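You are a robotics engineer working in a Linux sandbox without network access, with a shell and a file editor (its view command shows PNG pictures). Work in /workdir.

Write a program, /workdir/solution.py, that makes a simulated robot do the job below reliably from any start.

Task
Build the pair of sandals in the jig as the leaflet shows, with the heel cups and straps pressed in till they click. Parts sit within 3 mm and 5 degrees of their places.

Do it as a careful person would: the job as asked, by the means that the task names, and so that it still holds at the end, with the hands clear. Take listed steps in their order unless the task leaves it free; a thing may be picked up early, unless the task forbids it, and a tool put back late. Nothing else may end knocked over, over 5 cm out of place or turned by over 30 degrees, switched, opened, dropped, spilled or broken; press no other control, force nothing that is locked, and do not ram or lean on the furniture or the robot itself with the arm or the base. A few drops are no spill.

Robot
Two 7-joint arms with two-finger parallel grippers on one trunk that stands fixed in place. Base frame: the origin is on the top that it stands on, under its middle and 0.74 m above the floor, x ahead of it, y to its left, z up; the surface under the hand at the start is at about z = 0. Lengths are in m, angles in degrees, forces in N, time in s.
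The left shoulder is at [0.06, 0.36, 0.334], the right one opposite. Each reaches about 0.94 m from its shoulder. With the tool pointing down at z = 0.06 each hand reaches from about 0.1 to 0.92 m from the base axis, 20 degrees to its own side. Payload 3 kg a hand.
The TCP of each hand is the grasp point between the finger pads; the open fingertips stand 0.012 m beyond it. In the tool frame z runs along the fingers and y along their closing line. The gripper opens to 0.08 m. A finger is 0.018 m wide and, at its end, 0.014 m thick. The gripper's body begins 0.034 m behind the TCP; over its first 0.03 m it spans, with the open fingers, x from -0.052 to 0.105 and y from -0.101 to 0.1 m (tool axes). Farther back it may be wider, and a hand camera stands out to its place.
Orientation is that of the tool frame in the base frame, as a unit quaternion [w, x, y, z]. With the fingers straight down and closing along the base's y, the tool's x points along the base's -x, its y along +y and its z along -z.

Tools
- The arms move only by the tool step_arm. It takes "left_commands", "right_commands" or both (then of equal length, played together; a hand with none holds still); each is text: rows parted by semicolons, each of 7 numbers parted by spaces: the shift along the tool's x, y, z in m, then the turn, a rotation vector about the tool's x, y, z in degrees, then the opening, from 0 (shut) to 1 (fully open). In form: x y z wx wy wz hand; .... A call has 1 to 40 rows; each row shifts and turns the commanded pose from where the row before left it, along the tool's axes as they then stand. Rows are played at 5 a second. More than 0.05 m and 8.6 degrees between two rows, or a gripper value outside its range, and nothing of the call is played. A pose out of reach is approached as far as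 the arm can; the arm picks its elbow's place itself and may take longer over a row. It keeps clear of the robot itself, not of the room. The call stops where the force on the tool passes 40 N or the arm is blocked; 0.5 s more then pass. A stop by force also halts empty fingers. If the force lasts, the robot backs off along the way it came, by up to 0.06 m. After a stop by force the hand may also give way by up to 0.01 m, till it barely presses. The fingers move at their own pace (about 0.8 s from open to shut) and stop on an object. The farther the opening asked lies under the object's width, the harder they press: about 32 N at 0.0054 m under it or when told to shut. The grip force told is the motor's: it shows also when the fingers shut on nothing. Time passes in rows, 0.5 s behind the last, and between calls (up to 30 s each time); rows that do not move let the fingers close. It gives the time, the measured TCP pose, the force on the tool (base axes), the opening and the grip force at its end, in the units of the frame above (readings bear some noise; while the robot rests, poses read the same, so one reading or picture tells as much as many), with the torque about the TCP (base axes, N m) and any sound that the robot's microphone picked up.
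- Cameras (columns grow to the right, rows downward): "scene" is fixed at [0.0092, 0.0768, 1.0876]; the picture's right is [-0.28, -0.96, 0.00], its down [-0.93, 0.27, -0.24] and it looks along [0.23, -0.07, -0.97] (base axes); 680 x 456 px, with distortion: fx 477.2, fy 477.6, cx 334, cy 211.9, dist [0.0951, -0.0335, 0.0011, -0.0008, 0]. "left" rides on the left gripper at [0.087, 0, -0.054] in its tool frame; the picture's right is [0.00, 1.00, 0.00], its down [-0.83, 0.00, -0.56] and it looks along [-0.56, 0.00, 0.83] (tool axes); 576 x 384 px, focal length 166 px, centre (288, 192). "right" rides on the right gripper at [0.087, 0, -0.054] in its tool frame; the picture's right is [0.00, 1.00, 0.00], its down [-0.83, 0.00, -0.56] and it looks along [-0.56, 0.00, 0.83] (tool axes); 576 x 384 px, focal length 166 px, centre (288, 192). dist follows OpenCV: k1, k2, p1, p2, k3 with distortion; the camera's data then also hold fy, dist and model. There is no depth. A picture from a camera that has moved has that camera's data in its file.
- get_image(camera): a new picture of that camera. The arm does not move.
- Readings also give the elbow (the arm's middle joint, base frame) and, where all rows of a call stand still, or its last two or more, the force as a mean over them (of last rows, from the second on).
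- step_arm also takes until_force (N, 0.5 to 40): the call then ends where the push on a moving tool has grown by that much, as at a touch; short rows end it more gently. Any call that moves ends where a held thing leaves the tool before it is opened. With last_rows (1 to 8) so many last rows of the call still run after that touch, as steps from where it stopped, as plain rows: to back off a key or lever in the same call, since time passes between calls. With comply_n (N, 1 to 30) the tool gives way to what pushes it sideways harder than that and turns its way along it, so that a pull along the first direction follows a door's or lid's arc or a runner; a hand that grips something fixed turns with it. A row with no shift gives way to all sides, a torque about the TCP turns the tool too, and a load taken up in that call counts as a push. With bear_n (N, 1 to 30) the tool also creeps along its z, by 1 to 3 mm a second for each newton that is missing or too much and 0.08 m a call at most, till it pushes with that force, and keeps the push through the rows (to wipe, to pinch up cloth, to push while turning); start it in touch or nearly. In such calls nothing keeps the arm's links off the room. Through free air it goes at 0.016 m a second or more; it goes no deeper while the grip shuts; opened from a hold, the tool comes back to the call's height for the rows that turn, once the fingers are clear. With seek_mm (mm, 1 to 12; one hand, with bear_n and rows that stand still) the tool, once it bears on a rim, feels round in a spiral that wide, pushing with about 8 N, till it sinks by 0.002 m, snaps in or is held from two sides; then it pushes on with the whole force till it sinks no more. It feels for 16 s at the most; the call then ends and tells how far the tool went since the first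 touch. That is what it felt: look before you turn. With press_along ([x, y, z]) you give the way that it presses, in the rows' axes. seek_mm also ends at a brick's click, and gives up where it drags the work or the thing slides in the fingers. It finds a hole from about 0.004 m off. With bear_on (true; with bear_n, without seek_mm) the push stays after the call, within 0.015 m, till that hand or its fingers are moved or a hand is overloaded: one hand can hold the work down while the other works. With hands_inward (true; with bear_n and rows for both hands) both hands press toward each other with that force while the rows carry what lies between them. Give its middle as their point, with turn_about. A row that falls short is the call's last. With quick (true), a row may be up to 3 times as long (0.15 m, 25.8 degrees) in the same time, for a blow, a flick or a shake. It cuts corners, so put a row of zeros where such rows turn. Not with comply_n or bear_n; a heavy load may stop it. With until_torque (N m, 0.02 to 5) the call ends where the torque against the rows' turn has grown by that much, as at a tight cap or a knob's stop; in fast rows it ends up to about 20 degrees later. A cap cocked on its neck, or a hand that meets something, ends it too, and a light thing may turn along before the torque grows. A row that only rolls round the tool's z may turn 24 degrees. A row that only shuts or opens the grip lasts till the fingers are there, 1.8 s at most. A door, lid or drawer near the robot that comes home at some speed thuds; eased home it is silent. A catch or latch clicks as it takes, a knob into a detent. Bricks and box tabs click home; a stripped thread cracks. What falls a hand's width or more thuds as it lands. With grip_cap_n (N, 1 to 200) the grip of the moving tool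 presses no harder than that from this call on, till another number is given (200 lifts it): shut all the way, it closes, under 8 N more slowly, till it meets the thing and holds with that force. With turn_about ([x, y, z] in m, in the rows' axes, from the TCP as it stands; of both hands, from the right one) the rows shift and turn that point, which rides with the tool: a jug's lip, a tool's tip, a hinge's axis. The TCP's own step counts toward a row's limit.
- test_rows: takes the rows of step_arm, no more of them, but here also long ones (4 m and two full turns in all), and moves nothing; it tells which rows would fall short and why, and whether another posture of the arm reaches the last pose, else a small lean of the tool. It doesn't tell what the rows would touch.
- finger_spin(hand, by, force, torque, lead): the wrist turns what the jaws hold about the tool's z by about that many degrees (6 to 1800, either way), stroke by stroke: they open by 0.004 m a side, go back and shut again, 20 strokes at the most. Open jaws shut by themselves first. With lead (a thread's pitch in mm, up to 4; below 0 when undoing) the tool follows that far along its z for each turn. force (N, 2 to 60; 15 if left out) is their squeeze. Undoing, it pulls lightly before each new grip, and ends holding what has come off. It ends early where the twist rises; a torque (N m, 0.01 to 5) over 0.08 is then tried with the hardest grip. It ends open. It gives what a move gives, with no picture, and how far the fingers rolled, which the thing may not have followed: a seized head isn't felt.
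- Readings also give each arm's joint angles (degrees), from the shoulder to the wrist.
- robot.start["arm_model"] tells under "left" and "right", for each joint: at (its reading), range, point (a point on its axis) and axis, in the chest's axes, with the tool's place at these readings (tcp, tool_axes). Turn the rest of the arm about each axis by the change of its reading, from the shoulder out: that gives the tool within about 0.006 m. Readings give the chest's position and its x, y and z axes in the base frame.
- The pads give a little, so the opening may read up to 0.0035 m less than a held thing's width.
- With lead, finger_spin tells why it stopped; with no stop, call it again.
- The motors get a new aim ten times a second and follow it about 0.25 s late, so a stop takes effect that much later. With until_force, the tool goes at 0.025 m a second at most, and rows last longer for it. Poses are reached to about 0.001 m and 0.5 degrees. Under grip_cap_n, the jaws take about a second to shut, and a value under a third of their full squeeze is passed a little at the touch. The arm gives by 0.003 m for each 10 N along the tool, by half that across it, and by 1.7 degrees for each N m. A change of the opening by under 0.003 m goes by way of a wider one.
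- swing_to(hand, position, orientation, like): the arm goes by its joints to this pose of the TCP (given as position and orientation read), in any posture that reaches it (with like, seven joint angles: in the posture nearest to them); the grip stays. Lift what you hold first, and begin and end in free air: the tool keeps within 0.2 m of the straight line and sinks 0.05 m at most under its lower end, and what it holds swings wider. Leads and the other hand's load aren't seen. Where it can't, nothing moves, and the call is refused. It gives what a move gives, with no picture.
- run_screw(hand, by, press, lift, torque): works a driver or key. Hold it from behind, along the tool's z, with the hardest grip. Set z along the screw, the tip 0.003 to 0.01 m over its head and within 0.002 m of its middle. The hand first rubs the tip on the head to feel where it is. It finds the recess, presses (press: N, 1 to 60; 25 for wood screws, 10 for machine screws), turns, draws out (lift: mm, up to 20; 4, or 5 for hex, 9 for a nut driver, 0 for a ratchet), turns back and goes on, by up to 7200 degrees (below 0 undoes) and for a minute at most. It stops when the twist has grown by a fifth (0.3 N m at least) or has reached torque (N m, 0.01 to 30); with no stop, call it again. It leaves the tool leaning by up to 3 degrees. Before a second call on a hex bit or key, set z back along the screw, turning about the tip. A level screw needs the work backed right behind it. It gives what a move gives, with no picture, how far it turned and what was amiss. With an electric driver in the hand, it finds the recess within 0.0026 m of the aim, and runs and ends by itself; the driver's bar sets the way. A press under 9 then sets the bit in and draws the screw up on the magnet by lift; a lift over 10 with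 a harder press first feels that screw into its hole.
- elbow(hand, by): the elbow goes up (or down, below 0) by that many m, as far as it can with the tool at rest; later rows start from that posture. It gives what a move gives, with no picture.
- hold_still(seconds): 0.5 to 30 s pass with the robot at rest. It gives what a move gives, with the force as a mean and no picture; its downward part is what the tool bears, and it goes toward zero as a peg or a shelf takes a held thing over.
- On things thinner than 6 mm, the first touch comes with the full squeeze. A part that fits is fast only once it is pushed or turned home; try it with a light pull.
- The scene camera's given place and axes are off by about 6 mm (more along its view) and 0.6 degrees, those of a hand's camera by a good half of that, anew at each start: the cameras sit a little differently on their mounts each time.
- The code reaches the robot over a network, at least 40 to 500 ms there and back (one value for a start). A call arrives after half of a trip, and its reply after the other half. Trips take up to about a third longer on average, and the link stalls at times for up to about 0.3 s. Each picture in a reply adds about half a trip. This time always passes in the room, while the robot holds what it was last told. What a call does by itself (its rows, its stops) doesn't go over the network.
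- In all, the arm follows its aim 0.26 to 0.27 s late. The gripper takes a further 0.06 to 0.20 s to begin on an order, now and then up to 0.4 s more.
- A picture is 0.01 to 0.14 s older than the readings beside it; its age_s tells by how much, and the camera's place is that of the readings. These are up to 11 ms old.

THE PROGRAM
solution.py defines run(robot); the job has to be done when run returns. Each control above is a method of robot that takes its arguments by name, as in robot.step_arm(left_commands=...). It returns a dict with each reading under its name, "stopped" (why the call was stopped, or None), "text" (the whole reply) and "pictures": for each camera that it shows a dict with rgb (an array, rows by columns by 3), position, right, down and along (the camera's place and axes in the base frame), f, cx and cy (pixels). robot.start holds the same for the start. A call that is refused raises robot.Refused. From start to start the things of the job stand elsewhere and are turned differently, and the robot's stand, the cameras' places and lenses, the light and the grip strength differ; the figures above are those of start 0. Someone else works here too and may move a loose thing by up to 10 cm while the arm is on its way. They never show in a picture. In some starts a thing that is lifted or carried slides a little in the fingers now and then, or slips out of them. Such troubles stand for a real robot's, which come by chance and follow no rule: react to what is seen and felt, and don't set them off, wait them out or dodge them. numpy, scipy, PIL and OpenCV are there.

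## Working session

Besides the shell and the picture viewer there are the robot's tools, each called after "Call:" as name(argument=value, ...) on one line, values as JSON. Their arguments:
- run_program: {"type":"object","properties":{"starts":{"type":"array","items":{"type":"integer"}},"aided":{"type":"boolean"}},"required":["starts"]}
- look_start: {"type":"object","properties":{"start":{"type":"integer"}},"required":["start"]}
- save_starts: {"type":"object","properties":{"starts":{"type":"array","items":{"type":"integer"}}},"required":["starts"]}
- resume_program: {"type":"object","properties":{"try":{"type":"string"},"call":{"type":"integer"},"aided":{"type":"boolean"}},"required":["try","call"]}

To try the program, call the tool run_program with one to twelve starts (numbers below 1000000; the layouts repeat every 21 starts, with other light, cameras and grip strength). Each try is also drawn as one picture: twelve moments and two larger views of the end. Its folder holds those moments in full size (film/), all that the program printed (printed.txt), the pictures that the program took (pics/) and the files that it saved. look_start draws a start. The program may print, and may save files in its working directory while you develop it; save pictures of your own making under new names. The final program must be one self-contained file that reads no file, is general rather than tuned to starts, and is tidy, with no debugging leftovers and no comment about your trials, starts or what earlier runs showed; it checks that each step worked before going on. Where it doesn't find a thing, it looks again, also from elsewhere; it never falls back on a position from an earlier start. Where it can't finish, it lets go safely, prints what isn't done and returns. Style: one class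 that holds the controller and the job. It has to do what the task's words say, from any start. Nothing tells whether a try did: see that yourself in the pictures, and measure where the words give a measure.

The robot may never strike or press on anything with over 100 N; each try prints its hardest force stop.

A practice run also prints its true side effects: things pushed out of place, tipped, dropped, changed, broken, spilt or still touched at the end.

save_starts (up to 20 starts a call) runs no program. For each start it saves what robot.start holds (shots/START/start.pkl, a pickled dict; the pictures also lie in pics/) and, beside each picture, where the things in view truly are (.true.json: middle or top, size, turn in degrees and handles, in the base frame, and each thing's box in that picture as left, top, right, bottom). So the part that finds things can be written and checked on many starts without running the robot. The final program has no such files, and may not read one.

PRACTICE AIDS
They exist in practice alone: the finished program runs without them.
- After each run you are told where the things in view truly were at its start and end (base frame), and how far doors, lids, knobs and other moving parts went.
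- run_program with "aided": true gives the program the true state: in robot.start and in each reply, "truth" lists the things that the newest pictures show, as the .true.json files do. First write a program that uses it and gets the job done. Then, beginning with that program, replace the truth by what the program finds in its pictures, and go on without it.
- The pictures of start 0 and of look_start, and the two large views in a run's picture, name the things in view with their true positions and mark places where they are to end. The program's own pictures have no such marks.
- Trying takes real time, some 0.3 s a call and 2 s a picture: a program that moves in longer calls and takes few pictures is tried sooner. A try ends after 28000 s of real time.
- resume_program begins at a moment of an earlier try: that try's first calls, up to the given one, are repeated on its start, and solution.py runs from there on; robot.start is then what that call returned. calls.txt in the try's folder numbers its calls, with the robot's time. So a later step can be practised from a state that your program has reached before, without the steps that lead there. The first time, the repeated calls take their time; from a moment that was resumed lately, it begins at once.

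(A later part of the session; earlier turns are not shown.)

```bash
cd /workdir && cat src/40_job.py
```

```text
    # ------------------------------------------------------------ finding things

    def find_jig(self):
        """Finds the jig roughly from above, drawing the hands up and aside where they hide it."""
        for _ in range(3):
            for hand in HANDS:
                self.glide(hand, shift(-.05, .03 * SIDE[hand], .05) @ self.aim[hand], .04, until_force=15)
            if self.spot_jig([self.picture('scene')], shift(.4), (.3, .4)):
                self.bench = self.jig
                return
        raise RuntimeError('the jig is not to be seen')

    def spot_jig(self, views, around, extent):
        guesses = search_flat(views, self.jig_model, around, extent, np.arange(-30, 31, 3))
        fit = max((refine(views, self.jig_model, pose, .007, LEVEL) for pose in guesses), key=lambda fit: fit.score)
        self.note('jig', fit.score, vector_of(fit.pose))
        if fit.score > .5:
            self.move_jig(fit.pose)
        return fit.score > .5

    def move_jig(self, pose):
        """Notes where the jig, which stands loose, now is, and with it what lies in it."""
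        for part in self.in_jig():
            part.pose = pose @ inv(self.jig) @ part.pose
        self.jig = pose

    def in_jig(self):
        return [part for part in self.parts if part.known and not self.holder(part)
                and (np.abs((inv(self.jig) @ part.pose)[:2, 3]) < .1).all()]

    def check_jig(self, views):
        """Measures the jig anew in some views. Returns whether it is there."""
        self.uncover(None, views)
        x, y, _, _, _, yaw = vector_of(inv(self.bench) @ self.jig)
        fit = refine(views, self.jig_model, self.bench @ nudge([x, y, 0, 0, 0, yaw]), .005, SLIDING)
        self.note('jig check', fit.score, 'doubt', fit.doubt * 1e3, vector_of(inv(self.jig) @ fit.pose) * 1e3)
        if fit.score > .4:
            self.move_jig(fit.pose)
        return fit.score > .4

    def locate_jig(self, hand):
        """Looks for the jig from above with one hand."""
        self.park(OTHER[hand])
        views = []
        for _ in range(4):
            views = views[-1:] + [self.look(hand, apply(self.jig, self.jig_model.cloud[::8]), .22, views, flattest=60)]
            if len(views) > 1 and (self.check_jig(views) or self.spot_jig(views, self.jig, (.12, .12))):
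                return
        raise RuntimeError('the jig is not to be found')

    def calibrate(self):
        """Looks at the jig from all round with each hand, to learn its place and how the cameras sit."""
        for _ in range(3):
            near, far = [], []
            for hand in HANDS:
                self.park(OTHER[hand])
                for taken in range(5):
                    near.append(self.look(hand, apply(self.jig, self.jig_model.cloud[::8] * (.8, .8, 1)), .2,
                                          near[len(near) - taken:][-3:], flattest=50 if taken else 70))
                    if len(near) == 1 and self.spot_jig(near, self.jig, (.12, .12)):
                        self.bench = self.jig
                far += self.scan(hand)
            jig, mounts, scores = calibrate(near + far, self.jig_model, self.jig, self.mount)
            self.note('calibrated', np.array(scores), vector_of(jig), *(vector_of(mounts[hand]) for hand in HANDS))
            if min(np.median(np.reshape(scores[:len(near)], (2, -1)), 1)) > .6:
                self.bench, self.jig, self.mount = jig, jig, mounts
                return far
        raise RuntimeError('the jig could not be measured')

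    def scan(self, hand):
        """Pictures of a hand's half of the bench."""
        area = np.array([(a, b, .03) for a in (-.05, .05) for b in (-.07, .07)])
        return [self.look(hand, apply(self.bench @ shift(x, y * SIDE[hand]), area), .24, flattest=62)
                for x, y in ((-.19, .08), (-.16, .33), (-.12, .5), (.05, .45), (.04, .22))]

    def survey(self, part):
        """Looks over the whole bench for a part."""
        views = []
        for hand in HANDS if part.pose[1, 3] > 0 else HANDS[::-1]:
            self.park(OTHER[hand])
            views += self.scan(hand)
            if self.search(part, views):
                return
        self.look_closer(part, views)

    def look_closer(self, part, views):
        """Searches for a part from near by wherever some views show a patch of its colour."""
        self.uncover(part, views)
        for spot in coloured_spots(views, part.kind, self.bench)[:3] if part.kind not in SOLES else ():
            hand, close = HANDS[int(spot[1] < 0)], []
            with suppress(RuntimeError):
                self.park(OTHER[hand])
                for _ in range(3):
                    close.append(self.look(hand, spot + ring(0, 0, .03, 0), .155, close, flattest=45))
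            if close and self.search(part, close):
                return

    def uncover(self, part, views):
        """Notes in the views where other things hide a part."""
        for view in views:
            view.covers = covers(view, [other for other in self.parts if other.known and other is not part])
            view.blockers = view.fixed + self.bench_boxes(part)

    def is_taken(self, part, pose):
        """Whether the other part of the same kind is known to be at this place."""
        other, middle = self.part(part.kind, OTHER[part.side]), shift(*part.model.middle)
        return other.known and gap(other.pose @ middle, pose @ middle)[0] < (.04 if part.kind in SOLES else .016)

    def accept(self, part, fit, least):
        """Takes a fit for a part's pose, if it is good enough."""
        self.note('fit', part.side, part.kind, fit.score, 'doubt', fit.doubt * 1e3, 'moved',
                  apart(part.model, fit.pose, part.pose) * 1e3, part=part, fit=fit)
        if fit.score < least or self.is_taken(part, fit.pose):
            return False
        part.pose = min(twins(part.model, fit.pose), key=lambda pose: gap(pose, part.pose)[1])
        part.known = True
        if self.holder(part):
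            part.in_hand = inv(self.tool(self.holder(part))) @ part.pose
        return True

    def follow(self, part, views, spread=None, least=.52):
        """Fits a part to views, starting where it is thought to be. Returns whether it is there."""
        self.uncover(part, views)
        self.views = views
        if spread is None and self.holder(part):
            spread = spread_about(self.tool(self.holder(part)), HELD, part.pose)
        elif spread is None:
            spread = FLAT if part.kind in SOLES else FREE
        if part.kind in SOLES:
            return self.accept(part, fit_sole(views, part.model, part.pose, spread), least)
        return self.accept(part, fit_shaped(views, part.model, part.pose[None], spread), least)

    def search(self, part, views):
        """Searches views for a part, wherever it lies on the bench. Returns whether it was found."""
        self.uncover(part, views)
        self.views = views
        if part.kind not in SOLES:
            return any(self.accept(part, fit_shaped(nearest(views, spot), part.model, any_way_up(part.model, spot),
                                                    FREE, self.bench), .48)
                       for spot in coloured_spots(views, part.kind, self.bench)[:4] if nearest(views, spot))
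        fits, all_round = [], np.arange(0, 360, 6)
        for height, yaws, spread in ((.017, np.arange(-12, 13, 4), LEVEL), (.02, all_round, FLAT),
                                     (.003, all_round, FLAT), (.037, all_round, FLAT)):
            fits += [fit_sole(nearest(views, pose[:3, 3]), part.model, pose, spread)
                     for pose in search_flat(views, part.model, self.bench @ shift(z=height), (.25, .56), yaws)
                     if nearest(views, pose[:3, 3]) and not self.is_taken(part, pose)]
            fits.sort(key=lambda fit: -fit.score)
            if fits and self.accept(part, fits[0], .6):
                return True
        return any(self.accept(part, fit_leaning_sole(nearest(views, fit.pose[:3, 3]), part.model, fit.pose, np.zeros(3)), .55)
                   for fit in fits[:3] if nearest(views, fit.pose[:3, 3]))

    def locate(self, part):
        """Measures a part from near by, and looks for it farther off where it has gone."""
        holder = self.holder(part)
        for _ in range(2):
            if not part.known:
                self.survey(part)
            if not part.known:
                break
            hand = OTHER[holder] if holder else HANDS[int(part.pose[1, 3] < 0)]
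            views = [self.picture(holder)] if holder else []
            if not holder:
                self.park(OTHER[hand])
            for _ in range(4):
                views = views[-2:] + [self.look(hand, apply(part.pose, part.model.cloud[::6]), .155, views, flattest=20 if holder else 40)]
                if len(views) > 1:
                    if self.follow(part, views) or self.refit(part, views):
                        return
                    if not holder and self.search(part, views[-2:]):
                        views = views[-1:]
            part.known, holder = False, self.lose(part)
        raise RuntimeError('a %s is not to be found' % part.kind)

    def refit(self, part, views):
        """Fits a part that may have turned far where it is."""
        holder = self.holder(part)
        if part.kind in SOLES:
            about = inv(part.in_hand)[:3, 3] * (1, 1, 0) if holder else np.zeros(3)
            return self.accept(part, fit_leaning_sole(views, part.model, part.pose, about), .6)
        guesses = any_way_up(part.model, apply(part.pose, part.model.middle[None])[0])
        return self.accept(part, fit_shaped(views, part.model, guesses, FREE, None if holder else self.bench), .6)

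    def holder(self, part):
        return next((hand for hand in HANDS if self.held[hand] is part), None)

    def lose(self, part):
        if self.holder(part):
            self.held[self.holder(part)] = None

    # ------------------------------------------------------------ choosing grips

    def seat(self, part):
        """Where a part belongs: soles between the jig's pins, the rest on their footbed."""
        x, y, z = SEATS[part.kind]
        base = self.jig if part.kind in SOLES else self.part('footbed', part.side).pose
        return base @ shift(x, y * SIDE[part.side], z)

    def part(self, kind, side):
        return next(part for part in self.parts if (part.kind, part.side) == (kind, side))

    def way_gap(self, hand, tools, openings, part, alone):
        """The open hand's least clearance on its way in to each tool pose, or out of it."""
        gaps = np.where(tools[:, 2, 2] < .5, np.inf, -1)
        for back in (0, .012, BACK):
            left = gaps > 0
            if left.any():
                gaps[left] = np.minimum(gaps[left], self.hand_gap(
                    hand, tools[left] @ shift(z=-back), openings[left], part, alone=alone))
        return gaps

    def placings(self, hand, part, grips, widths):
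        """For each grip (tool pose in the part's frame), the best way to bring the part home with it."""
        best = SimpleNamespace(costs=np.full(len(grips), np.inf), twins=np.zeros((len(grips), 4, 4)),
                               early=np.zeros(len(grips)), joints=np.zeros((len(grips), 7)))
        for twin in twins(part.model, np.eye(4)):
            tools, untried = self.seat(part) @ twin @ grips, np.arange(len(grips))
            for early in (0, .003, .006, .011) if part.kind in PEGGED else (0, .003, .006):
                gaps = self.way_gap(hand, shift(z=early) @ tools[untried], widths[untried] + LOOSE, part, True)
                clear, gaps, untried = untried[gaps > .001], gaps[gaps > .001], untried[gaps <= .001]
                joints, costs = self.postures(hand, shift(z=ENTRY[part.kind] + HOVER) @ tools[clear], READY, True)
                costs += 4000 * early + 6000 * np.maximum(.004 - gaps, 0) + 40 * (1 + tools[clear, 2, 2])
                costs += 250 * np.maximum(SIDE[hand] * tools[clear, 1, 2] - .2, 0)      # in the watching hand's way
                better = costs < best.costs[clear]
                for values, new in zip(vars(best).values(), (costs[better], twin, early, joints[better])):
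                    values[clear[better]] = new
        return best

    def next_grips(self, part, grip, opening, costs, margin):
        """The other hand's grips that keep clear of a grip and its way out, the cheapest first."""
        grasps, order = part.grasps, np.argsort(costs)[:np.isfinite(costs).sum()]
        between = inv(grip) @ grasps.tools[order]
        left = np.flatnonzero(norm(between[:, :3, 2] - (0, 0, 1), axis=1) > .7)
        for first, second in ((0, 0), (0, .015), (.015, 0), (0, BACK), (BACK, 0)):
            poses, openings = shift(z=first) @ between[left] @ shift(z=-second), grasps.openings[order[left]]
            gaps = np.minimum(hand_distance(apply(poses, hand_points(openings)), opening).min(1),
                              hand_distance(apply(inv(poses), hand_points(opening)), openings).min(1))
            left = left[gaps > margin]
        return order[left]

    def tight_grasps(self, hand, part):
        """Grasps for a part in a tight spot: the regular ones, varied again and again toward more room."""
        index = np.flatnonzero((part.pose @ part.model.grasps.tools)[:, 2, 2] < -.2)
        strays = np.zeros((len(index), 6))
        for spread in .5 * .85 ** np.arange(20):
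            grasps, room = varied(part.model, index, strays)
            tools = part.pose @ grasps.tools
            room = np.minimum(room, self.hand_gap(hand, tools, grasps.openings, part, alone=True))
            best = np.argsort(-room)[:250]
            reached, joints = inverse(hand, tools[best], spare=5)
            arm = np.full(len(best), -.2)
            np.maximum.at(arm, reached, self.arm_gap(hand, joints, True) if len(joints) else [])
            room = np.min([room[best], self.way_gap(hand, tools[best], grasps.openings[best], part, True),
                           (arm - .005) / 3], 0)
            order = best[np.argsort(grasps.costs[best] * 1e-5 - np.minimum(room, .004))]
            kept = order[np.tril(index[order, None] == index[order], -1).sum(1) < 3][:50]
            if (room >= .004).sum() > 30 and spread < .3:
                break
            index, strays = np.tile(index[kept], 10), np.tile(strays[kept], (10, 1))
            strays[len(kept):] += self.rng.normal(0, spread * STRAY, strays[len(kept):].shape)
            strays = np.clip(strays, -STRAY, STRAY)
        return chosen(grasps, [i for i in kept if room[best == i] > .001])

    def plan_pick(self, part):
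        """The hand, grasp and posture from which a part best gets home, by way of the other hand if need be."""
        grasps, giver = part.grasps, self.holder(part)
        tools = part.pose @ grasps.tools
        onward = {hand: self.placings(hand, part, grasps.tools, grasps.widths).costs for hand in HANDS}
        plans = []
        for hand in [OTHER[giver]] if giver else HANDS:
< truncated lines 272-388 >
...n < .015, np.inf, 0))
            offers += [offer for offer in zip(total, giving) if offer[0] < np.inf]
        self.note('offers', len(offers), min([offer[0] for offer in offers], default=None))
        if not offers:
            self.set_down(giver)
            raise RuntimeError('the %s could not be handed over' % part.kind)
        self.park(taker)
        self.travel(giver, min(offers, key=lambda offer: offer[0])[1])
        part.sure = False

    def set_down(self, hand):
        """Puts a sole back where it lay, or a small part on the free board where the soles lay."""
        part, count = self.held[hand], 150
        self.park(OTHER[hand])
        poses, costs = part.rest[None], np.zeros(1)
        if part.kind not in SOLES:
            ways_up = [part.rest, self.seat(part), part.pose] * (count // 3)
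            poses = np.array([turn('z', self.rng.uniform(0, 360)) @ way_up for way_up in ways_up])
            spots = apply(self.bench, np.c_[np.full(count, .04), self.rng.uniform(.2, .34, count) * SIDE[hand],
                                            np.full(count, BENCH[1, 1, 2])])
            poses[:, :3, 3] += spots - apply(poses, part.model.middle[None])[:, 0]
            poses[:, 2, 3] += spots[:, 2] - apply(poses, part.model.cloud)[..., 2].min(1)
            others = np.array([other.pose[:3, 3] for other in self.parts if other is not part])
            costs = 3000 * np.maximum(.1 - cKDTree(others).query(spots)[0], 0) + np.tile((0, 50, 200), count // 3)
        tools = poses @ inv(part.in_hand)
        sunk = np.maximum(.002 - self.hand_gap(hand, tools, part.width + LOOSE, part), 0) * (part.kind not in SOLES)
        joints, awkward = self.postures(hand, shift(z=.05) @ tools)
        costs = costs + awkward + 20000 * sunk
        if not any(self.travel(hand, joints[i], False) for i in np.argsort(costs)[:3] if costs[i] < np.inf):
            raise RuntimeError('there is no room to put the %s down' % part.kind)
        self.glide(hand, shift(z=-.052) @ self.aim[hand], .003, until_force=3)
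        self.release(hand)
        part.sure = False

    # ------------------------------------------------------------ building

    def measure(self, hand, part):
        """Measures a held part and what it is to go on in the same two pictures."""
        views = [self.picture(camera) for camera in HANDS]
        if not (self.follow(part, views) or self.refit(part, views)):
            self.locate(part)
            raise RuntimeError('the %s has moved in the fingers' % part.kind)
        footbed = self.part('footbed', part.side)
        if not (self.check_jig(views) if part.kind in SOLES else self.follow(footbed, views, SEATED, .5)):
            self.locate_jig(OTHER[hand])
            raise RuntimeError('the place for the %s is not where it was' % part.kind)

    def height(self, part):
        return (inv(self.seat(part)) @ part.pose)[2, 3]

    def place(self, hand, part, plan):
        """Lines a held part up over its seat, with the other hand watching, and lowers it in."""
        watcher, entry, twin, early = OTHER[hand], ENTRY[part.kind], plan.twins[0], plan.early[0]

        def tool_at(height):
            return self.seat(part) @ shift(z=height) @ twin @ inv(part.in_hand)

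        self.park(watcher)
        self.travel(hand, plan.joints[0])
        seen = [SimpleNamespace(pose=self.tool(hand) @ LENS)]
        watched = np.vstack([apply(self.seat(part) @ shift(z=up), part.model.cloud[::4]) for up in (.02, entry + HOVER)])
        for attempt in range(3):
            seen.append(self.look(watcher, watched, .16, seen, 55, 20, .035))
            for _ in range(3):
                self.measure(hand, part)
                if self.way_gap(hand, tool_at(early)[None], np.array([part.width + LOOSE]), part, True)[0] < -.001:
                    raise RuntimeError('the %s has turned in the fingers' % part.kind)
                if apart(part.model, part.pose, self.seat(part) @ shift(z=entry + .003)) < .0009:
                    break
                self.align(hand, tool_at(entry + .003))
            if (self.thread if part.kind in PEGGED else self.lower)(hand, part, early):
                break
            self.glide(hand, shift(z=entry + .01 - self.height(part)) @ self.aim[hand], .004, until_force=20)
        else:
            self.set_down(hand)
            raise RuntimeError('the %s does not go in' % part.kind)
        part.pressed = part.pressed or self.clicks() > part.clicks_before
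        if part.kind in PEGGED and not early and not part.pressed:
            self.push(hand, part, (0, 0, -self.height(part) - .004), 15)
        self.release(hand)
        self.inspect(part, self.seat(part) @ twin)

    def sink(self, hand, part, height, force):
        """Lowers a held part till it meets something. Returns how high over its seat it then is."""
        stopped = self.glide(hand, shift(z=height - self.height(part)) @ self.aim[hand], .001, until_force=force)
        self.note('lowered', stopped, self.height(part) * 1e3, (inv(self.seat(part)) @ part.pose)[:2, 3] * 1e3, self.state[hand + '_force'], self.heard)
        return self.height(part) if stopped else height

    def lower(self, hand, part, early):
        """Lowers a sole or a cushion into its seat, gently at first. Returns whether it can be let go."""
        forces = (4, 8, 12) if part.kind in SOLES else (4,)
        return any(self.sink(hand, part, 0, force) < max(early + .005, .0075) for force in forces)

    def thread(self, hand, part, early):
        """Lowers a part's pegs through the soles, feeling for the holes in each. Returns whether they went in."""
        x, y, _ = SEATS[part.kind]
        probes = {kind: [np.zeros(3), *ring(0, 0, .0014, 0, 6)[[0, 3, 1, 4, 2, 5]]] for kind in SOLES}
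        force = 4
        while (height := self.sink(hand, part, early, force)) > early + .0025 and self.clicks() == part.clicks_before:
            kind = 'footbed' if height > PEG - .0025 else 'midsole' if height > PEG - .0095 else 'outsole'
            if not probes[kind]:
                return height < PEG - .0065
            holes = self.part(kind, part.side).pose @ shift(x, y * SIDE[part.side])
            aside = (holes[:3, 3] + probes[kind].pop(0) - part.pose[:3, 3]) * (1, 1, 0)
            self.glide(hand, shift(z=.002) @ self.aim[hand])
            self.glide(hand, shift(*np.clip(aside, -.003, .003)) @ self.aim[hand], .001, until_force=6)
            force = 7
        return True

    def inspect(self, part, seat):
        """Checks with both cameras that a part that was let go of lies in its seat, or finds how else it lies."""
        views, left_at = [self.picture(camera) for camera in HANDS], part.pose
        part.pose = seat
        part.sure = self.follow(part, views, SEATED, .55 if part.pressed else .65)
        if not part.sure:
            part.pose = left_at
            part.sure = self.follow(part, views, FREE, .65)

    def push(self, hand, part, way, force):
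        """Pushes a part home and listens for its click."""
        stopped = self.glide(hand, shift(*way) @ self.aim[hand], .001, until_force=force)
        part.pressed = part.pressed or self.clicks() > part.clicks_before
        self.note('pushed', stopped, self.height(part) * 1e3, self.state[hand + '_force'], self.heard)

    def clicks(self):
        return self.heard.count('snap') + self.heard.count('click')

    def press(self, part):
        """Presses a part that stands in its holes home, with shut fingers."""
        seat = self.seat(part)
        tools = np.array([seat @ shift(*part.model.top) @ turn('z', yaw) @ DOWN @ shift(z=-TIP)
                          for yaw in range(0, 360, 20)])
        options = []
        for hand in HANDS:
            above = shift(z=self.height(part) + .012) @ tools[self.way_gap(hand, tools, np.zeros(18), part, True) > .002]
            joints, costs = self.postures(hand, above, self.joints(hand), True)
            options += [(cost, hand, posture) for cost, posture in zip(costs, joints) if cost < np.inf]
        if not options:
            raise RuntimeError('there is no room to press the %s' % part.kind)
        _, hand, posture = min(options, key=lambda option: option[0])
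        self.set_fingers(hand, 0)
        if self.clearance(hand, posture[None])[0] < .005 or gap(self.tool(hand), forward(hand, posture)[0])[0] > .05:
            self.park(OTHER[hand])
        self.travel(hand, posture)
        part.sure, part.presses = False, part.presses + 1

        def standing():
            return (inv(seat) @ self.tool(hand) @ shift(z=TIP))[2, 3] - part.model.top[2]

        self.glide(hand, shift(z=-standing() - .001) @ self.aim[hand], .002, until_force=3)
        self.note('touched', standing() * 1e3)
        if part.kind in PEGGED:
            self.push(hand, part, (0, 0, -standing() - .004), 15)
            if not part.pressed and standing() < .002:
                self.push(hand, part, (0, 0, -.009), 28)
                part.pressed = part.pressed or standing() < .0005 + .0005 * part.presses
        elif standing() > .0015:
            inward = unit((seat[:3, 3] - part.pose[:3, 3] + .015 * part.pose[:3, 2]) * (1, 1, 0))
            self.push(hand, part, .004 * inward - (0, 0, .003), 7)
        else:
            part.pressed = True
        self.note('standing', standing() * 1e3)
        self.glide(hand, shift(z=.04) @ self.aim[hand], .01)
        self.set_fingers(hand, .05)
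        self.inspect(part, seat)

    def is_home(self, part):
        return (part.sure and not self.holder(part) and apart(part.model, part.pose, self.seat(part)) < .003
                and (part.pressed or part.kind in SOLES))

    def is_started(self, part):
        """Whether all of a part's pegs stand in their holes, or a cushion lies at least partly in its own."""
        if part.kind not in PEGGED:
            return part.kind == 'cushion' and apart(part.model, part.pose, self.seat(part)) < .008
        tips = apply(inv(twins(part.model, self.seat(part))) @ part.pose, part.model.tips) - part.model.tips
        return ((norm(tips[..., :2], axis=-1) < .003) & (tips[..., 2] < PEG - .003)).all(1).any()

    def complete(self, part):
        """Does whatever a part needs next until it is seen to be home, or gives up for now."""
        part.clicks_before, self.daring, stuck = self.clicks(), 0, 0
        self.refused = {hand: postures[:1] for hand, postures in self.refused.items()}
        for _ in range(16):
            try:
                for hand, other in self.held.items():
                    if other and (other is not part or stuck > 2):
                        stuck = 0
                        self.set_down(hand)
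                holder = self.holder(part)
                plan = holder and self.placings(holder, part, inv(part.in_hand)[None], np.array([part.width]))
                if holder and plan.costs[0] < np.inf:
                    self.place(holder, part, plan)
                elif holder:
                    self.offer(holder, part)
                    self.locate(part)
                    self.pick(part)
                elif not part.sure or not part.known:
                    self.locate(part)
                    part.sure = True
                elif self.is_home(part):
                    return
                elif self.is_started(part) and (part.presses < 3 or part.kind in PEGGED and self.height(part) < .0035):
                    self.press(part)
                elif not self.pick(part):
                    self.make_room(part)
            except (RuntimeError, self.robot.Refused) as trouble:
                print('Trying again: %s.' % trouble)
                stuck = stuck + 1 if self.holder(part) else 0
                self.back_off()

    def complete_all(self, parts):
        """Takes turns at some parts till all of them are home."""
        for part in parts * 4:
            if not self.is_home(part):
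                self.complete(part)
        for part in parts:
            if not self.is_home(part):
                raise RuntimeError('the %s %s would not go home' % (part.side, part.kind))

    def back_off(self):
        """Draws the hands out of tight places."""
        for hand in sorted(HANDS, key=lambda hand: self.held[hand] is not None):
            if self.clearance(hand, self.joints(hand)[None])[0] < .01:
                self.aim[hand] = self.tool(hand)
                if self.held[hand]:
                    self.glide(hand, shift(z=.03) @ self.aim[hand], .005, until_force=15)
                else:
                    self.release(hand)

    def prepare(self):
        self.find_jig()
        self.choose_rests()
        for hand in HANDS:
            self.park(hand)
        views = self.calibrate()
        for seek in (self.search, self.look_closer):
            for part in sorted(self.parts, key=lambda part: part.kind == 'heel cup'):
                if not part.known:
                    seek(part, views)

    def build(self):
        for kind in STEPS:
            pair = [self.part(kind, side) for side in HANDS]
            if kind not in SOLES and all(part.known for part in pair) and pair[0].pose[1, 3] < pair[1].pose[1, 3]:
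                pair[0].side, pair[1].side = HANDS[::-1]
            for part in pair:
                part.sure = part.sure or part.known and kind not in PEGGED
            self.complete_all(pair)
            print('Both %ss are in place.' % kind)

    def check_pair(self):
        """Looks both sandals over once more, and sets right what has moved."""
        for side in HANDS:
            footbed, views = self.part('footbed', side), []
            self.park(OTHER[side])
            for _ in range(3):
                views.append(self.look(side, apply(footbed.pose, footbed.model.cloud[::6]), .17, views, flattest=50))
            self.follow(footbed, views, SEATED, .5)
            fitted = [self.part(kind, side) for kind in STEPS if kind not in SOLES]
            for part in fitted:
                part.sure = self.follow(part, views, STEADY, .45)
                part.pressed = part.pressed and self.height(part) < .001
            self.complete_all(fitted)

    def run(self):
        try:
            self.prepare()
            self.build()
            self.check_pair()
            print('Both sandals are built.')
        except (RuntimeError, self.robot.Refused) as trouble:
            print('Stopped: %s.' % trouble)
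            print('Not done: %s.' % ', '.join('%s %s' % (part.side, part.kind) for part in self.parts
                                               if self.jig is None or not self.is_home(part)))
        for hand in HANDS if self.jig is not None else ():
            try:
                if self.held[hand]:
                    self.set_down(hand)
                self.park(hand)
            except (RuntimeError, self.robot.Refused) as trouble:
                print('The %s hand is not clear: %s.' % (hand, trouble))


def run(robot):
    SandalMaker(robot).run()
```

```bash
cd /workdir && sed -n 268,392p src/40_job.py; cat dev/guard.py dev/log.py dev/p.sh; rm -f log.txt
```

```text
        tools = part.pose @ grasps.tools
        onward = {hand: self.placings(hand, part, grasps.tools, grasps.widths).costs for hand in HANDS}
        plans = []
        for hand in [OTHER[giver]] if giver else HANDS:
            gaps = self.way_gap(hand, tools, grasps.openings, part, not giver)
            clear = np.flatnonzero(gaps > .001)
            joints, costs = self.postures(hand, tools[clear], self.joints(hand), not giver)
            costs += grasps.costs[clear] + 8000 * np.maximum(.005 - gaps[clear], 0)
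            plans += [(cost + min(onward[hand][i], 900), hand, i, posture) for cost, i, posture in zip(costs, clear, joints)]
            passed = onward[OTHER[hand]] + grasps.costs
            for k in np.argsort(costs)[:120]:
                if costs[k] + HANDOVER + passed.min() < min(plan[0] for plan in plans):
                    following = self.next_grips(part, grasps.tools[clear[k]], grasps.openings[clear[k]], passed, .0055)
                    plans += [(costs[k] + HANDOVER + passed[j], hand, clear[k], joints[k]) for j in following[:1]]
        best, least = None, np.inf
        for cost, hand, index, posture in sorted(plans, key=lambda plan: plan[0])[:80]:
            before = self.nearby(hand, tools[index] @ shift(z=-BACK), posture, not giver) if cost < least else None
            if before is not None:
                for rise, penalty in () if giver else ((.024, 200), (LIFT, 60)):
                    cost += penalty * (self.nearby(hand, shift(z=rise) @ tools[index], posture, True) is None)
                room = self.way_gap(hand, tools[index, None], grasps.openings[index, None], part, not giver)[0]
                if cost < least:
                    best, least = SimpleNamespace(hand=hand, index=index, before=before,
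                                                  awkward=cost > AWKWARD or room < .0025), cost
        best and self.note('pick plan', best.hand, best.index, least, 'onward', onward[best.hand][best.index], 'width', grasps.widths[best.index], 'tool z', tools[best.index, :3, 2])
        return best

    # ------------------------------------------------------------ handling

    def pick(self, part):
        """Takes a part from the bench or from the other hand. Returns whether there was room to."""
        giver, plan = self.holder(part), self.plan_pick(part)
        if not giver and (plan is None or plan.awkward) and part.kind in PEGGED:
            for self.daring in (0, .003, .006, .009):
                part.grasps = joined([part.grasps] + [self.tight_grasps(hand, part) for hand in HANDS])
                if plan := self.plan_pick(part):
                    break
        if plan is None:
            return False
        grasps, hand, index = part.grasps, plan.hand, plan.index
        grasps.costs[index] += 30
        if not giver:
            self.park(OTHER[hand])
        self.set_fingers(hand, min(grasps.openings[index], self.width(hand)))
        self.travel(hand, plan.before)
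        self.set_fingers(hand, grasps.openings[index])
        if not self.follow(part, [self.picture(camera) for camera in (hand, giver) if camera], STEADY, .5):
            part.sure = False
            raise RuntimeError('the %s is not where it was' % part.kind)
        part.sure, tool = False, part.pose @ grasps.tools[index]
        self.align(hand, tool @ shift(z=-.022))
        self.glide(hand, tool, .003, until_force=4)
        if gap(self.tool(hand), tool)[0] > .004:
            raise RuntimeError('the fingers met something on their way to the %s' % part.kind)
        width = self.set_fingers(hand, 0)
        self.note('gripped', hand, width, grasps.widths[index], vector_of(inv(tool) @ self.tool(hand)), self.state[hand + '_force'])
        if not -.006 < width - grasps.widths[index] < .004:
            raise RuntimeError('the fingers did not shut on the %s as they should' % part.kind)
        part.width, part.in_hand = width, shift(*(inv(self.tool(hand)) @ tool)[:3, 3] * (1, 0, 1)) @ inv(grasps.tools[index])
        if giver:
            self.release(giver)
        self.held[hand], part.pressed, part.presses, part.clicks_before = part, False, 0, self.clicks()
        if not giver:
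            part.rest = part.pose
            in_rack = (self.room_gap(apply(part.pose, part.model.tips)) < -.004).any()
            way = part.pose[:3, 2] if in_rack else np.array([0, 0, 1])
            if self.glide(hand, shift(*way * .024) @ self.aim[hand], .004, until_force=15):
                self.release(hand)
                raise RuntimeError('the %s is caught on something' % part.kind)
            self.glide(hand, shift(z=LIFT - .024) @ self.aim[hand], .01, until_force=15)
        if not self.follow(part, [self.picture(hand)], least=.5):
            self.locate(part)
        return True

    def make_room(self, part):
        """Moves a loose part away from one that it keeps the hands from."""
        part.sure, points = False, cKDTree(apply(part.pose, part.model.cloud))
        loose = {points.query(apply(other.pose, other.model.cloud))[0].min(): other for other in self.parts
                 if other.kind in PEGGED and other.known and not other.pressed and other is not part}
        for other in (loose[distance] for distance in sorted(loose) if distance < .06):
            self.locate(other)
            if self.pick(other):
                return
        raise RuntimeError('there is no room to grip a %s' % part.kind)

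    def release(self, hand):
        """Opens the fingers a little and draws them back."""
        self.held[hand] = None
        self.set_fingers(hand, self.width(hand) + LOOSE + .002)
        self.glide(hand, self.aim[hand] @ shift(z=-BACK), .005, until_force=10)

    def align(self, hand, tool):
        """Brings the tool to a pose near by, as exactly as the arm can."""
        wish = tool
        for _ in range(3):
            if not self.swing(hand, wish):
                self.glide(hand, wish, .002, until_force=5)
            miss = tool[:3, 3] - self.tool(hand)[:3, 3]
            self.note('align', miss * 1e3, gap(tool, self.tool(hand))[1])
            if norm(miss) < .0007:
                return
            wish = shift(*miss * .7) @ wish

    def offer(self, giver, part):
        """Holds a part out so that the other hand can take it with a grip that gets it home."""
        taker, grasps, grip = OTHER[giver], part.grasps, inv(part.in_hand)
        costs = grasps.costs + self.placings(taker, part, grasps.tools, grasps.widths).costs
        offers, count = [], 1500
        for index in self.next_grips(part, grip, part.width + LOOSE + .002, costs, .003)[:5]:
            poses = np.tile(np.eye(4), (count, 1, 1))
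            poses[:, :3, :3] = Rotation.random(count, random_state=self.rng).as_matrix()
            poses[:, :3, 3] = self.rng.uniform((.2, -.1, .11), (.38, .1, .24), (count, 3))
            tools = {giver: poses @ grip, taker: poses @ grasps.tools[index]}
            lean = sum(np.maximum(tools[hand][:, :3, 2] @ unit(np.array([0, SIDE[hand], .7])), -.8) for hand in HANDS)
            keep = np.argsort(lean)[:150]
            for hand in HANDS:
                keep = keep[self.hand_gap(hand, tools[hand][keep], WIDEST, part, alone=True) > .035][:70]
            (giving, first), (taking, second) = (self.postures(hand, tools[hand][keep], READY, True) for hand in tools)
            between = ball_gaps(forward(giver, giving)[1], RADII, forward(taker, taking)[1], RADII)
            total = (costs[index] + first + second + 200 * poses[keep, 2, 3] + 3000 * np.maximum(.04 - between, 0)
                     + np.where(between < .015, np.inf, 0))
            offers += [offer for offer in zip(total, giving) if offer[0] < np.inf]
        self.note('offers', len(offers), min([offer[0] for offer in offers], default=None))
        if not offers:
            self.set_down(giver)


import os as _os, sys as _sys, threading as _th, time as _time, signal as _sig
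_inner = run
def run(robot):
    def ring(*a): raise SystemError('WATCHDOG')
    def bark(): print('WATCHDOG hard', flush=True); _os._exit(3)
    try: _sig.signal(_sig.SIGALRM, ring); _sig.alarm(LIMIT_S)
    except ValueError as e: print('no alarm', e)
    t = _th.Timer(LIMIT_S + 40, bark); t.daemon = True; t.start(); t0 = _time.time()
    try: _inner(robot)
    except SystemError as e: print("DEV STOP", e)
    finally: t.cancel(); print('real %.0f s, cpu %.0f s' % (_time.time() - t0, _time.process_time()))


import pickle as _pk, time as _tm, traceback as _tb
np.set_printoptions(precision=4, suppress=True, linewidth=200)
_say = print
def print(*a, **k):
    with open('log.txt', 'a') as f: _say(*a, file=f)
    if str(a[0]).startswith(('Trying', 'Stopped', 'Not done', 'Both sandals', 'DEV', 'real', 'The left hand', 'The right hand')): _say(*a, flush=True)
_n = [0]; _t0 = _tm.time()
def _draw(v, model, pose, text):
    c = apply(pose, model.middle[None])[0]; half = int(np.clip((.12 if model.kind in SOLES else .06) * v.focal / max(in_camera(v, c)[2], .03), 30, 190))
    u0 = np.clip(np.round(project(v, c)).astype(int) - half, 0, v.size - 2 * half); S = 150 / half
    im = cv2.resize((255 * (np.clip(v.rgb[u0[1]:u0[1] + 2 * half, u0[0]:u0[0] + 2 * half, ::-1], 0, 255) / 255.) ** .7).astype(np.uint8), (300, 300), interpolation=cv2.INTER_CUBIC)
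    for q in np.clip((outline(v, model, pose)[2] - u0 + .5) * S - .5, -99, 999): cv2.circle(im, tuple(int(x) for x in np.round(q * 16)), 8, (0, 255, 0), -1, cv2.LINE_AA, 4)
    cv2.putText(im, text, (3, 14), 0, .45, (0, 255, 255), 1)
    return im
def _note(s, *a, part=None, fit=None):
    tag = ''
    if fit is not None:
        _n[0] += 1; tag = 'f%03d' % _n[0]
        vs = s.views if len(s.views) <= 3 else nearest(s.views, fit.pose[:3, 3])
        if vs: cv2.imwrite(tag + '.jpg', np.hstack([_draw(v, part.model, fit.pose, '%s %s %s %.2f' % (tag, v.hand[0], part.kind, fit.score)) for v in vs]))
        if fit.score < .62 or KEEP:
            with open(tag + '.pkl', 'wb') as f: _pk.dump({'views': [{k: (np.round(x).astype(np.uint8) if k == 'rgb' else x) for k, x in vars(v).items() if k not in ('masks', 'covers', 'fixed')} for v in vs], 'kind': part.kind, 'side': part.side, 'from': part.pose, 'to': fit.pose, 'jig': s.jig, 'parts': [(p.kind, p.side, p.pose, p.known) for p in s.parts]}, f)
        a += (np.round(vector_of(inv(s.jig) @ fit.pose) * [1e3, 1e3, 1e3, 57.3, 57.3, 57.3], 1),)
    print('%5.0f c%d %s' % (s.state['time_s'], _calls[0], tag), *['%.4g' % x if isinstance(x, float) else ' '.join(x.split())[:30] if isinstance(x, str) else x for x in a], flush=True)
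SandalMaker.note = _note
_calls = [0]
class _Counted:
    def __init__(s, r): s._r = r; s.start = r.start; s.Refused = r.Refused
    def __getattr__(s, k):
        def call(**a):
            _calls[0] += 1
            try: out = getattr(s._r, k)(**a)
            except s._r.Refused as e: print('      refused c%d' % _calls[0], k, str(e)[:110], np.round(a.get('like', []))); raise
            if out.get('stopped') or out.get('heard'): print('      c%d %s stopped=%s heard=%s' % (_calls[0], k, str(out.get("stopped"))[:95], out.get('heard')))
            return out
        return call
KEEP = False
TROUBLES = 12
_troubles = [0]
_back_off, _complete, _prepare = SandalMaker.back_off, SandalMaker.complete, SandalMaker.prepare
def _counted_back_off(s):
    _troubles[0] += 1
    print('      ' + ' <- '.join('%s:%d' % (f.name, f.lineno) for f in _tb.extract_tb(__import__('sys').exc_info()[2])[::-1][:5]))
    if _troubles[0] >= TROUBLES: raise SystemError('too many troubles')
    _back_off(s)
def _saved_complete(s, part):
    if not s.is_home(part):
        keep = {k: v for k, v in vars(s).items() if k not in ('robot', 'views', 'state', 'parts', 'jig_model')}
        keep['readings'] = {k: v for k, v in s.state.items() if k.startswith(('left_', 'right_', 'time'))}
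        keep['parts'] = [{k: v for k, v in vars(p).items() if k not in ('model', 'grasps')} for p in s.parts]
        with open('state_%d.pkl' % _calls[0], 'wb') as f: _pk.dump(keep, f)
        print('==== %s %s from call %d' % (part.side, part.kind, _calls[0]))
    _complete(s, part)
def _resumed(s):
    if s.state['time_s'] < 5: return _prepare(s)
    import glob
    def miss(f):
        r = _pk.load(open(f, 'rb')).get('readings')
        return 1e9 if r is None else sum(np.abs(np.array(r[h + '_joint angles']) - s.joints(h)).max() for h in HANDS) + .1 * abs(r['time_s'] - s.state['time_s'])
    RESUME = min(glob.glob('/workdir/runs/*/state_*.pkl'), key=miss); print('resuming', RESUME, miss(RESUME))
    keep = _pk.load(open(RESUME, 'rb'))
    for p, k in zip(s.parts, keep.pop('parts')):
        k.pop('failures', 0); vars(p).update(k); p.presses = 0
    keep.pop('readings'); keep.pop('rests', 0); vars(s).update(keep); s.choose_rests(); [setattr(p, 'pressed', True) for p in s.parts if p.known and apart(p.model, p.pose, s.seat(p)) < .003]; _calls[0] = int(RESUME[:-4].split('_')[-1])
SandalMaker.back_off, SandalMaker.complete, SandalMaker.prepare = _counted_back_off, _saved_complete, _resumed
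def run(robot):
    SandalMaker(_Counted(robot)).run()
#!/bin/bash
# p.sh run_dir : compact log
grep -v "align\|^  File\|^    [a-z~^_]\|^   *[~^]" /workdir/runs/$1/log.txt | grep -v "step_arm stopped=stopped in row .*changed by.*heard=None" | sed 's/the force on the tool changed by as much as */F /; s/ fit / /; s/stopped in row/row/; s/  */ /g; s/\[ /[/g; s/snap\( snap\)*$/S/' | cut -c1-${2:-170}
```

Call:
run_program(starts=[0,3,6,11,13,17], aided=true)

```text
start 0: the program ran to its end; ended at 1141 s after 642 calls; force stops 0; side effects: none; picture: runs/035_start0/film.png
truly, at the start (base frame, m): left sandal outsole middle [0.412, 0.265, 0.02], turned 0.0 degrees; left sandal midsole middle [0.412, 0.07, 0.022], turned 0.0 degrees; left sandal footbed middle [0.412, 0.168, 0.02], turned 0.0 degrees; heel cushion middle [0.252, 0.045, 0.021], turned -90.0 degrees; right sandal outsole middle [0.412, -0.486, 0.02], turned 0.0 degrees; right sandal midsole middle [0.412, -0.291, 0.022], turned 0.0 degrees; right sandal footbed middle [0.412, -0.388, 0.02], turned 0.0 degrees; heel cushion middle [0.252, -0.265, 0.021], turned -90.0 degrees; heel cup middle [0.185, 0.177, 0.025], turned -174.0 degrees; instep strap middle [0.166, 0.259, 0.01], turned -131.0 degrees; toe strap middle [0.436, 0.333, 0.023], turned 83.0 degrees; heel cup middle [0.193, -0.343, 0.027], turned 108.0 degrees; instep strap middle [0.193, -0.195, 0.015], turned 0.0 degrees; toe strap middle [0.383, -0.574, 0.023], turned 6.0 degrees; sandal leaflet middle [0.642, -0.105, 0.133], turned -91.0 degrees; sandal jig middle [0.367, -0.11, 0.03], turned -90.0 degrees
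truly, at the end (base frame, m): left sandal outsole middle [0.367, -0.057, 0.024], turned 0.0 degrees; left sandal midsole middle [0.367, -0.058, 0.032], turned 0.0 degrees; left sandal footbed middle [0.367, -0.057, 0.039], turned 0.0 degrees; heel cushion middle [0.303, -0.057, 0.04], turned -109.0 degrees; right sandal outsole middle [0.368, -0.163, 0.024], turned 1.0 degrees; right sandal midsole middle [0.368, -0.163, 0.032], turned 1.0 degrees; right sandal footbed middle [0.368, -0.163, 0.039], turned 1.0 degrees; heel cushion middle [0.305, -0.163, 0.04], turned -10.0 degrees; heel cup middle [0.3, -0.058, 0.048], turned 0.0 degrees; instep strap middle [0.378, -0.053, 0.053], turned 1.0 degrees; toe strap middle [0.418, -0.059, 0.047], turned 180.0 degrees; heel cup middle [0.302, -0.164, 0.048], turned 1.0 degrees; instep strap middle [0.379, -0.167, 0.053], turned 1.0 degrees; toe strap middle [0.42, -0.161, 0.047], turned 1.0 degrees
Trying again: there is no room to grip a outsole.
Trying again: there is no room to grip a outsole.
Trying again: the cushion has turned in the fingers.
Both sandals are built.
real 1393 s, cpu 287 s

start 3: the program ran to its end; ended at 1312 s after 685 calls; force stops 0; side effects: none; picture: runs/035_start3/film.png
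truly, at the start (base frame, m): left sandal outsole middle [0.412, 0.265, 0.02], turned 0.0 degrees; left sandal midsole middle [0.412, 0.07, 0.022], turned 0.0 degrees; left sandal footbed middle [0.412, 0.168, 0.02], turned 0.0 degrees; heel cushion middle [0.252, 0.045, 0.021], turned -90.0 degrees; right sandal outsole middle [0.412, -0.485, 0.02], turned 0.0 degrees; right sandal midsole middle [0.412, -0.29, 0.022], turned 0.0 degrees; right sandal footbed middle [0.412, -0.388, 0.02], turned 0.0 degrees; heel cushion middle [0.252, -0.265, 0.021], turned -90.0 degrees; heel cup middle [0.167, -0.132, 0.025], turned -92.0 degrees; instep strap middle [0.174, -0.032, 0.01], turned 102.0 degrees; toe strap middle [0.199, 0.341, 0.023], turned 157.0 degrees; heel cup middle [0.197, -0.573, 0.025], turned -69.0 degrees; instep strap middle [0.132, -0.176, 0.01], turned -7.0 degrees; toe strap middle [0.147, -0.451, 0.023], turned 121.0 degrees; sandal leaflet middle [0.637, -0.11, 0.133], turned -90.0 degrees; sandal jig middle [0.367, -0.11, 0.03], turned -90.0 degrees
truly, at the end (base frame, m): left sandal outsole middle [0.367, -0.057, 0.024], turned 0.0 degrees; left sandal midsole middle [0.368, -0.056, 0.032], turned 0.0 degrees; left sandal footbed middle [0.368, -0.057, 0.039], turned 0.0 degrees; heel cushion middle [0.305, -0.056, 0.04], turned -72.0 degrees; right sandal outsole middle [0.368, -0.162, 0.024], turned 0.0 degrees; right sandal midsole middle [0.368, -0.162, 0.032], turned 0.0 degrees; right sandal footbed middle [0.368, -0.162, 0.039], turned 0.0 degrees; heel cushion middle [0.305, -0.161, 0.04], turned -89.0 degrees; heel cup middle [0.301, -0.057, 0.048], turned 0.0 degrees; instep strap middle [0.378, -0.053, 0.053], turned 180.0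 degrees; toe strap middle [0.419, -0.058, 0.047], turned -180.0 degrees; heel cup middle [0.302, -0.161, 0.048], turned 0.0 degrees; instep strap middle [0.379, -0.166, 0.053], turned 0.0 degrees; toe strap middle [0.42, -0.161, 0.047], turned 180.0 degrees
Both sandals are built.
real 1602 s, cpu 331 s

start 6: the program ran to its end; ended at 1297 s after 674 calls; force stops 1, the hardest at 42 N; side effects: none; picture: runs/035_start6/film.png
truly, at the start (base frame, m): left sandal outsole middle [0.412, 0.365, 0.02], turned 0.0 degrees; left sandal midsole middle [0.412, 0.17, 0.022], turned 0.0 degrees; left sandal footbed middle [0.412, 0.268, 0.02], turned 0.0 degrees; heel cushion middle [0.252, 0.145, 0.021], turned -90.0 degrees; right sandal outsole middle [0.412, -0.385, 0.02], turned 0.0 degrees; right sandal midsole middle [0.412, -0.19, 0.022], turned 0.0 degrees; right sandal footbed middle [0.412, -0.288, 0.02], turned 0.0 degrees; heel cushion middle [0.252, -0.165, 0.021], turned -90.0 degrees; heel cup middle [0.186, 0.309, 0.025], turned -50.0 degrees; instep strap middle [0.202, 0.019, 0.03], turned 178.0 degrees; toe strap middle [0.185, 0.146, 0.024], turned -131.0 degrees; heel cup middle [0.182, -0.176, 0.025], turned -149.0 degrees; instep strap middle [0.325, -0.489, 0.01], turned 105.0 degrees; sandal leaflet middle [0.637, -0.01, 0.133], turned -90.0 degrees; sandal jig middle [0.367, -0.01, 0.03], turned -90.0 degrees; sandal board middle [0.367, -0.01, 0.015], turned -90.0 degrees
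truly, at the end (base frame, m): left sandal outsole middle [0.367, 0.042, 0.024], turned 0.0 degrees; left sandal midsole middle [0.368, 0.041, 0.032], turned 0.0 degrees; left sandal footbed middle [0.368, 0.042, 0.039], turned 0.0 degrees; heel cushion middle [0.305, 0.042, 0.04], turned -70.0 degrees; right sandal outsole middle [0.367, -0.063, 0.024], turned 0.0 degrees; right sandal midsole middle [0.367, -0.063, 0.032], turned 0.0 degrees; right sandal footbed middle [0.368, -0.062, 0.039], turned 0.0 degrees; heel cushion middle [0.305, -0.062, 0.04], turned -90.0 degrees; heel cup middle [0.301, 0.042, 0.048], turned 0.0 degrees; instep strap middle [0.379, 0.046, 0.053], turned -179.0 degrees; toe strap middle [0.419, 0.04, 0.047], turned -180.0 degrees; heel cup middle [0.301, -0.063, 0.048], turned 0.0 degrees; instep strap middle [0.378, -0.067, 0.053], turned 1.0 degrees; toe strap middle [0.419, -0.061, 0.047], turned -179.0 degrees
Trying again: the heel cup slipped out of the right hand.
Both sandals are built.
real 1540 s, cpu 305 s

start 11: the program ran to its end; ended at 1180 s after 650 calls; force stops 0; side effects: none; picture: runs/035_start11/film.png
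truly, at the start (base frame, m): left sandal outsole middle [0.412, 0.465, 0.02], turned 0.0 degrees; left sandal midsole middle [0.412, 0.27, 0.022], turned 0.0 degrees; left sandal footbed middle [0.412, 0.368, 0.02], turned 0.0 degrees; heel cushion middle [0.252, 0.245, 0.021], turned -90.0 degrees; right sandal outsole middle [0.412, -0.285, 0.02], turned 0.0 degrees; right sandal midsole middle [0.412, -0.09, 0.022], turned 0.0 degrees; right sandal footbed middle [0.412, -0.188, 0.02], turned 0.0 degrees; heel cushion middle [0.252, -0.065, 0.021], turned -90.0 degrees; heel cup middle [0.184, 0.415, 0.025], turned 166.0 degrees; instep strap middle [0.182, 0.113, 0.01], turned 14.0 degrees; toe strap middle [0.225, 0.565, 0.023], turned 67.0 degrees; heel cup middle [0.174, -0.076, 0.025], turned 12.0 degrees; instep strap middle [0.155, -0.241, 0.01], turned 144.0 degrees; toe strap middle [0.138, -0.166, 0.01], turned 175.0 degrees; sandal leaflet middle [0.646, 0.099, 0.133], turned -89.0 degrees; sandal jig middle [0.367, 0.09, 0.03], turned -90.0 degrees
truly, at the end (base frame, m): left sandal outsole middle [0.367, 0.144, 0.024], turned 0.0 degrees; left sandal midsole middle [0.367, 0.143, 0.032], turned 0.0 degrees; left sandal footbed middle [0.367, 0.143, 0.039], turned 0.0 degrees; heel cushion middle [0.304, 0.142, 0.04], turned -71.0 degrees; right sandal outsole middle [0.368, 0.039, 0.024], turned 0.0 degrees; right sandal midsole middle [0.368, 0.039, 0.032], turned 0.0 degrees; right sandal footbed middle [0.368, 0.039, 0.039], turned 0.0 degrees; heel cushion middle [0.305, 0.039, 0.04], turned -70.0 degrees; heel cup middle [0.301, 0.143, 0.048], turned 1.0 degrees; instep strap middle [0.378, 0.148, 0.053], turned 1.0 degrees; toe strap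 middle [0.419, 0.143, 0.047], turned 0.0 degrees; heel cup middle [0.302, 0.039, 0.048], turned 0.0 degrees; instep strap middle [0.379, 0.035, 0.053], turned 180.0 degrees; toe strap middle [0.42, 0.04, 0.047], turned 180.0 degrees
Both sandals are built.
real 1474 s, cpu 301 s

start 13: the program ran to its end; ended at 1052 s after 623 calls; force stops 0; side effects: none; picture: runs/035_start13/film.png
truly, at the start (base frame, m): left sandal outsole middle [0.412, 0.465, 0.02], turned 0.0 degrees; left sandal midsole middle [0.412, 0.27, 0.022], turned 0.0 degrees; left sandal footbed middle [0.412, 0.368, 0.02], turned 0.0 degrees; heel cushion middle [0.252, 0.245, 0.021], turned -90.0 degrees; right sandal outsole middle [0.412, -0.285, 0.02], turned 0.0 degrees; right sandal midsole middle [0.412, -0.09, 0.022], turned 0.0 degrees; right sandal footbed middle [0.412, -0.188, 0.02], turned 0.0 degrees; heel cushion middle [0.252, -0.065, 0.021], turned -90.0 degrees; heel cup middle [0.251, 0.32, 0.036], turned 0.0 degrees; instep strap middle [0.195, 0.134, 0.015], turned 0.0 degrees; toe strap middle [0.189, 0.299, 0.023], turned 28.0 degrees; heel cup middle [0.233, -0.367, 0.025], turned -129.0 degrees; instep strap middle [0.157, -0.112, 0.01], turned 124.0 degrees; toe strap middle [0.191, -0.005, 0.023], turned 30.0 degrees; sandal leaflet middle [0.639, 0.101, 0.133], turned -91.0 degrees; sandal jig middle [0.367, 0.09, 0.03], turned -90.0 degrees
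truly, at the end (base frame, m): left sandal outsole middle [0.368, 0.142, 0.024], turned 0.0 degrees; left sandal midsole middle [0.368, 0.142, 0.032], turned 0.0 degrees; left sandal footbed middle [0.368, 0.142, 0.039], turned 1.0 degrees; heel cushion middle [0.305, 0.141, 0.04], turned -89.0 degrees; right sandal outsole middle [0.367, 0.038, 0.024], turned 0.0 degrees; right sandal midsole middle [0.368, 0.038, 0.032], turned 0.0 degrees; right sandal footbed middle [0.367, 0.038, 0.039], turned 0.0 degrees; heel cushion middle [0.303, 0.039, 0.04], turned -71.0 degrees; heel cup middle [0.301, 0.141, 0.048], turned 1.0 degrees; instep strap middle [0.379, 0.146, 0.053], turned 0.0 degrees; toe strap middle [0.419, 0.141, 0.047], turned -180.0 degrees; heel cup middle [0.301, 0.039, 0.048], turned 0.0 degrees; instep strap middle [0.378, 0.034, 0.053], turned -1.0 degrees; toe strap middle [0.419, 0.039, 0.047], turned 0.0 degrees
Both sandals are built.
real 1381 s, cpu 283 s

start 17: the program ran to its end; ended at 1276 s after 701 calls; force stops 0; side effects: none; picture: runs/035_start17/film.png
truly, at the start (base frame, m): left sandal outsole middle [0.412, 0.265, 0.02], turned 0.0 degrees; left sandal midsole middle [0.412, 0.07, 0.022], turned 0.0 degrees; left sandal footbed middle [0.412, 0.168, 0.02], turned 0.0 degrees; heel cushion middle [0.252, 0.045, 0.021], turned -90.0 degrees; right sandal outsole middle [0.412, -0.486, 0.02], turned 0.0 degrees; right sandal midsole middle [0.412, -0.291, 0.022], turned 0.0 degrees; right sandal footbed middle [0.412, -0.388, 0.02], turned 0.0 degrees; heel cushion middle [0.252, -0.265, 0.021], turned -90.0 degrees; heel cup middle [0.205, -0.167, 0.028], turned -178.0 degrees; instep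 strap middle [0.14, 0.024, 0.01], turned -41.0 degrees; toe strap middle [0.155, 0.187, 0.023], turned 124.0 degrees; heel cup middle [0.414, -0.581, 0.025], turned 161.0 degrees; instep strap middle [0.276, -0.589, 0.01], turned 114.0 degrees; toe strap middle [0.169, -0.466, 0.01], turned 72.0 degrees; sandal leaflet middle [0.643, -0.097, 0.133], turned -89.0 degrees; sandal jig middle [0.367, -0.11, 0.03], turned -90.0 degrees
truly, at the end (base frame, m): left sandal outsole middle [0.367, -0.058, 0.024], turned 0.0 degrees; left sandal midsole middle [0.367, -0.058, 0.032], turned 0.0 degrees; left sandal footbed middle [0.367, -0.059, 0.039], turned 0.0 degrees; heel cushion middle [0.304, -0.06, 0.04], turned -48.0 degrees; right sandal outsole middle [0.368, -0.162, 0.024], turned 0.0 degrees; right sandal midsole middle [0.368, -0.162, 0.032], turned 0.0 degrees; right sandal footbed middle [0.368, -0.162, 0.039], turned 0.0 degrees; heel cushion middle [0.305, -0.161, 0.04], turned -71.0 degrees; heel cup middle [0.301, -0.059, 0.048], turned 0.0 degrees; instep strap middle [0.378, -0.054, 0.053], turned 0.0 degrees; toe strap middle [0.419, -0.059, 0.047], turned 0.0 degrees; heel cup middle [0.302, -0.161, 0.048], turned -1.0 degrees; instep strap middle [0.379, -0.166, 0.053], turned 1.0 degrees; toe strap middle [0.42, -0.161, 0.047], turned 0.0 degrees
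Trying again: the toe strap could not be handed over.
Trying again: the left arm found no way to its goal.
Trying again: the toe strap could not be handed over.
Both sandals are built.
real 1566 s, cpu 340 s
```

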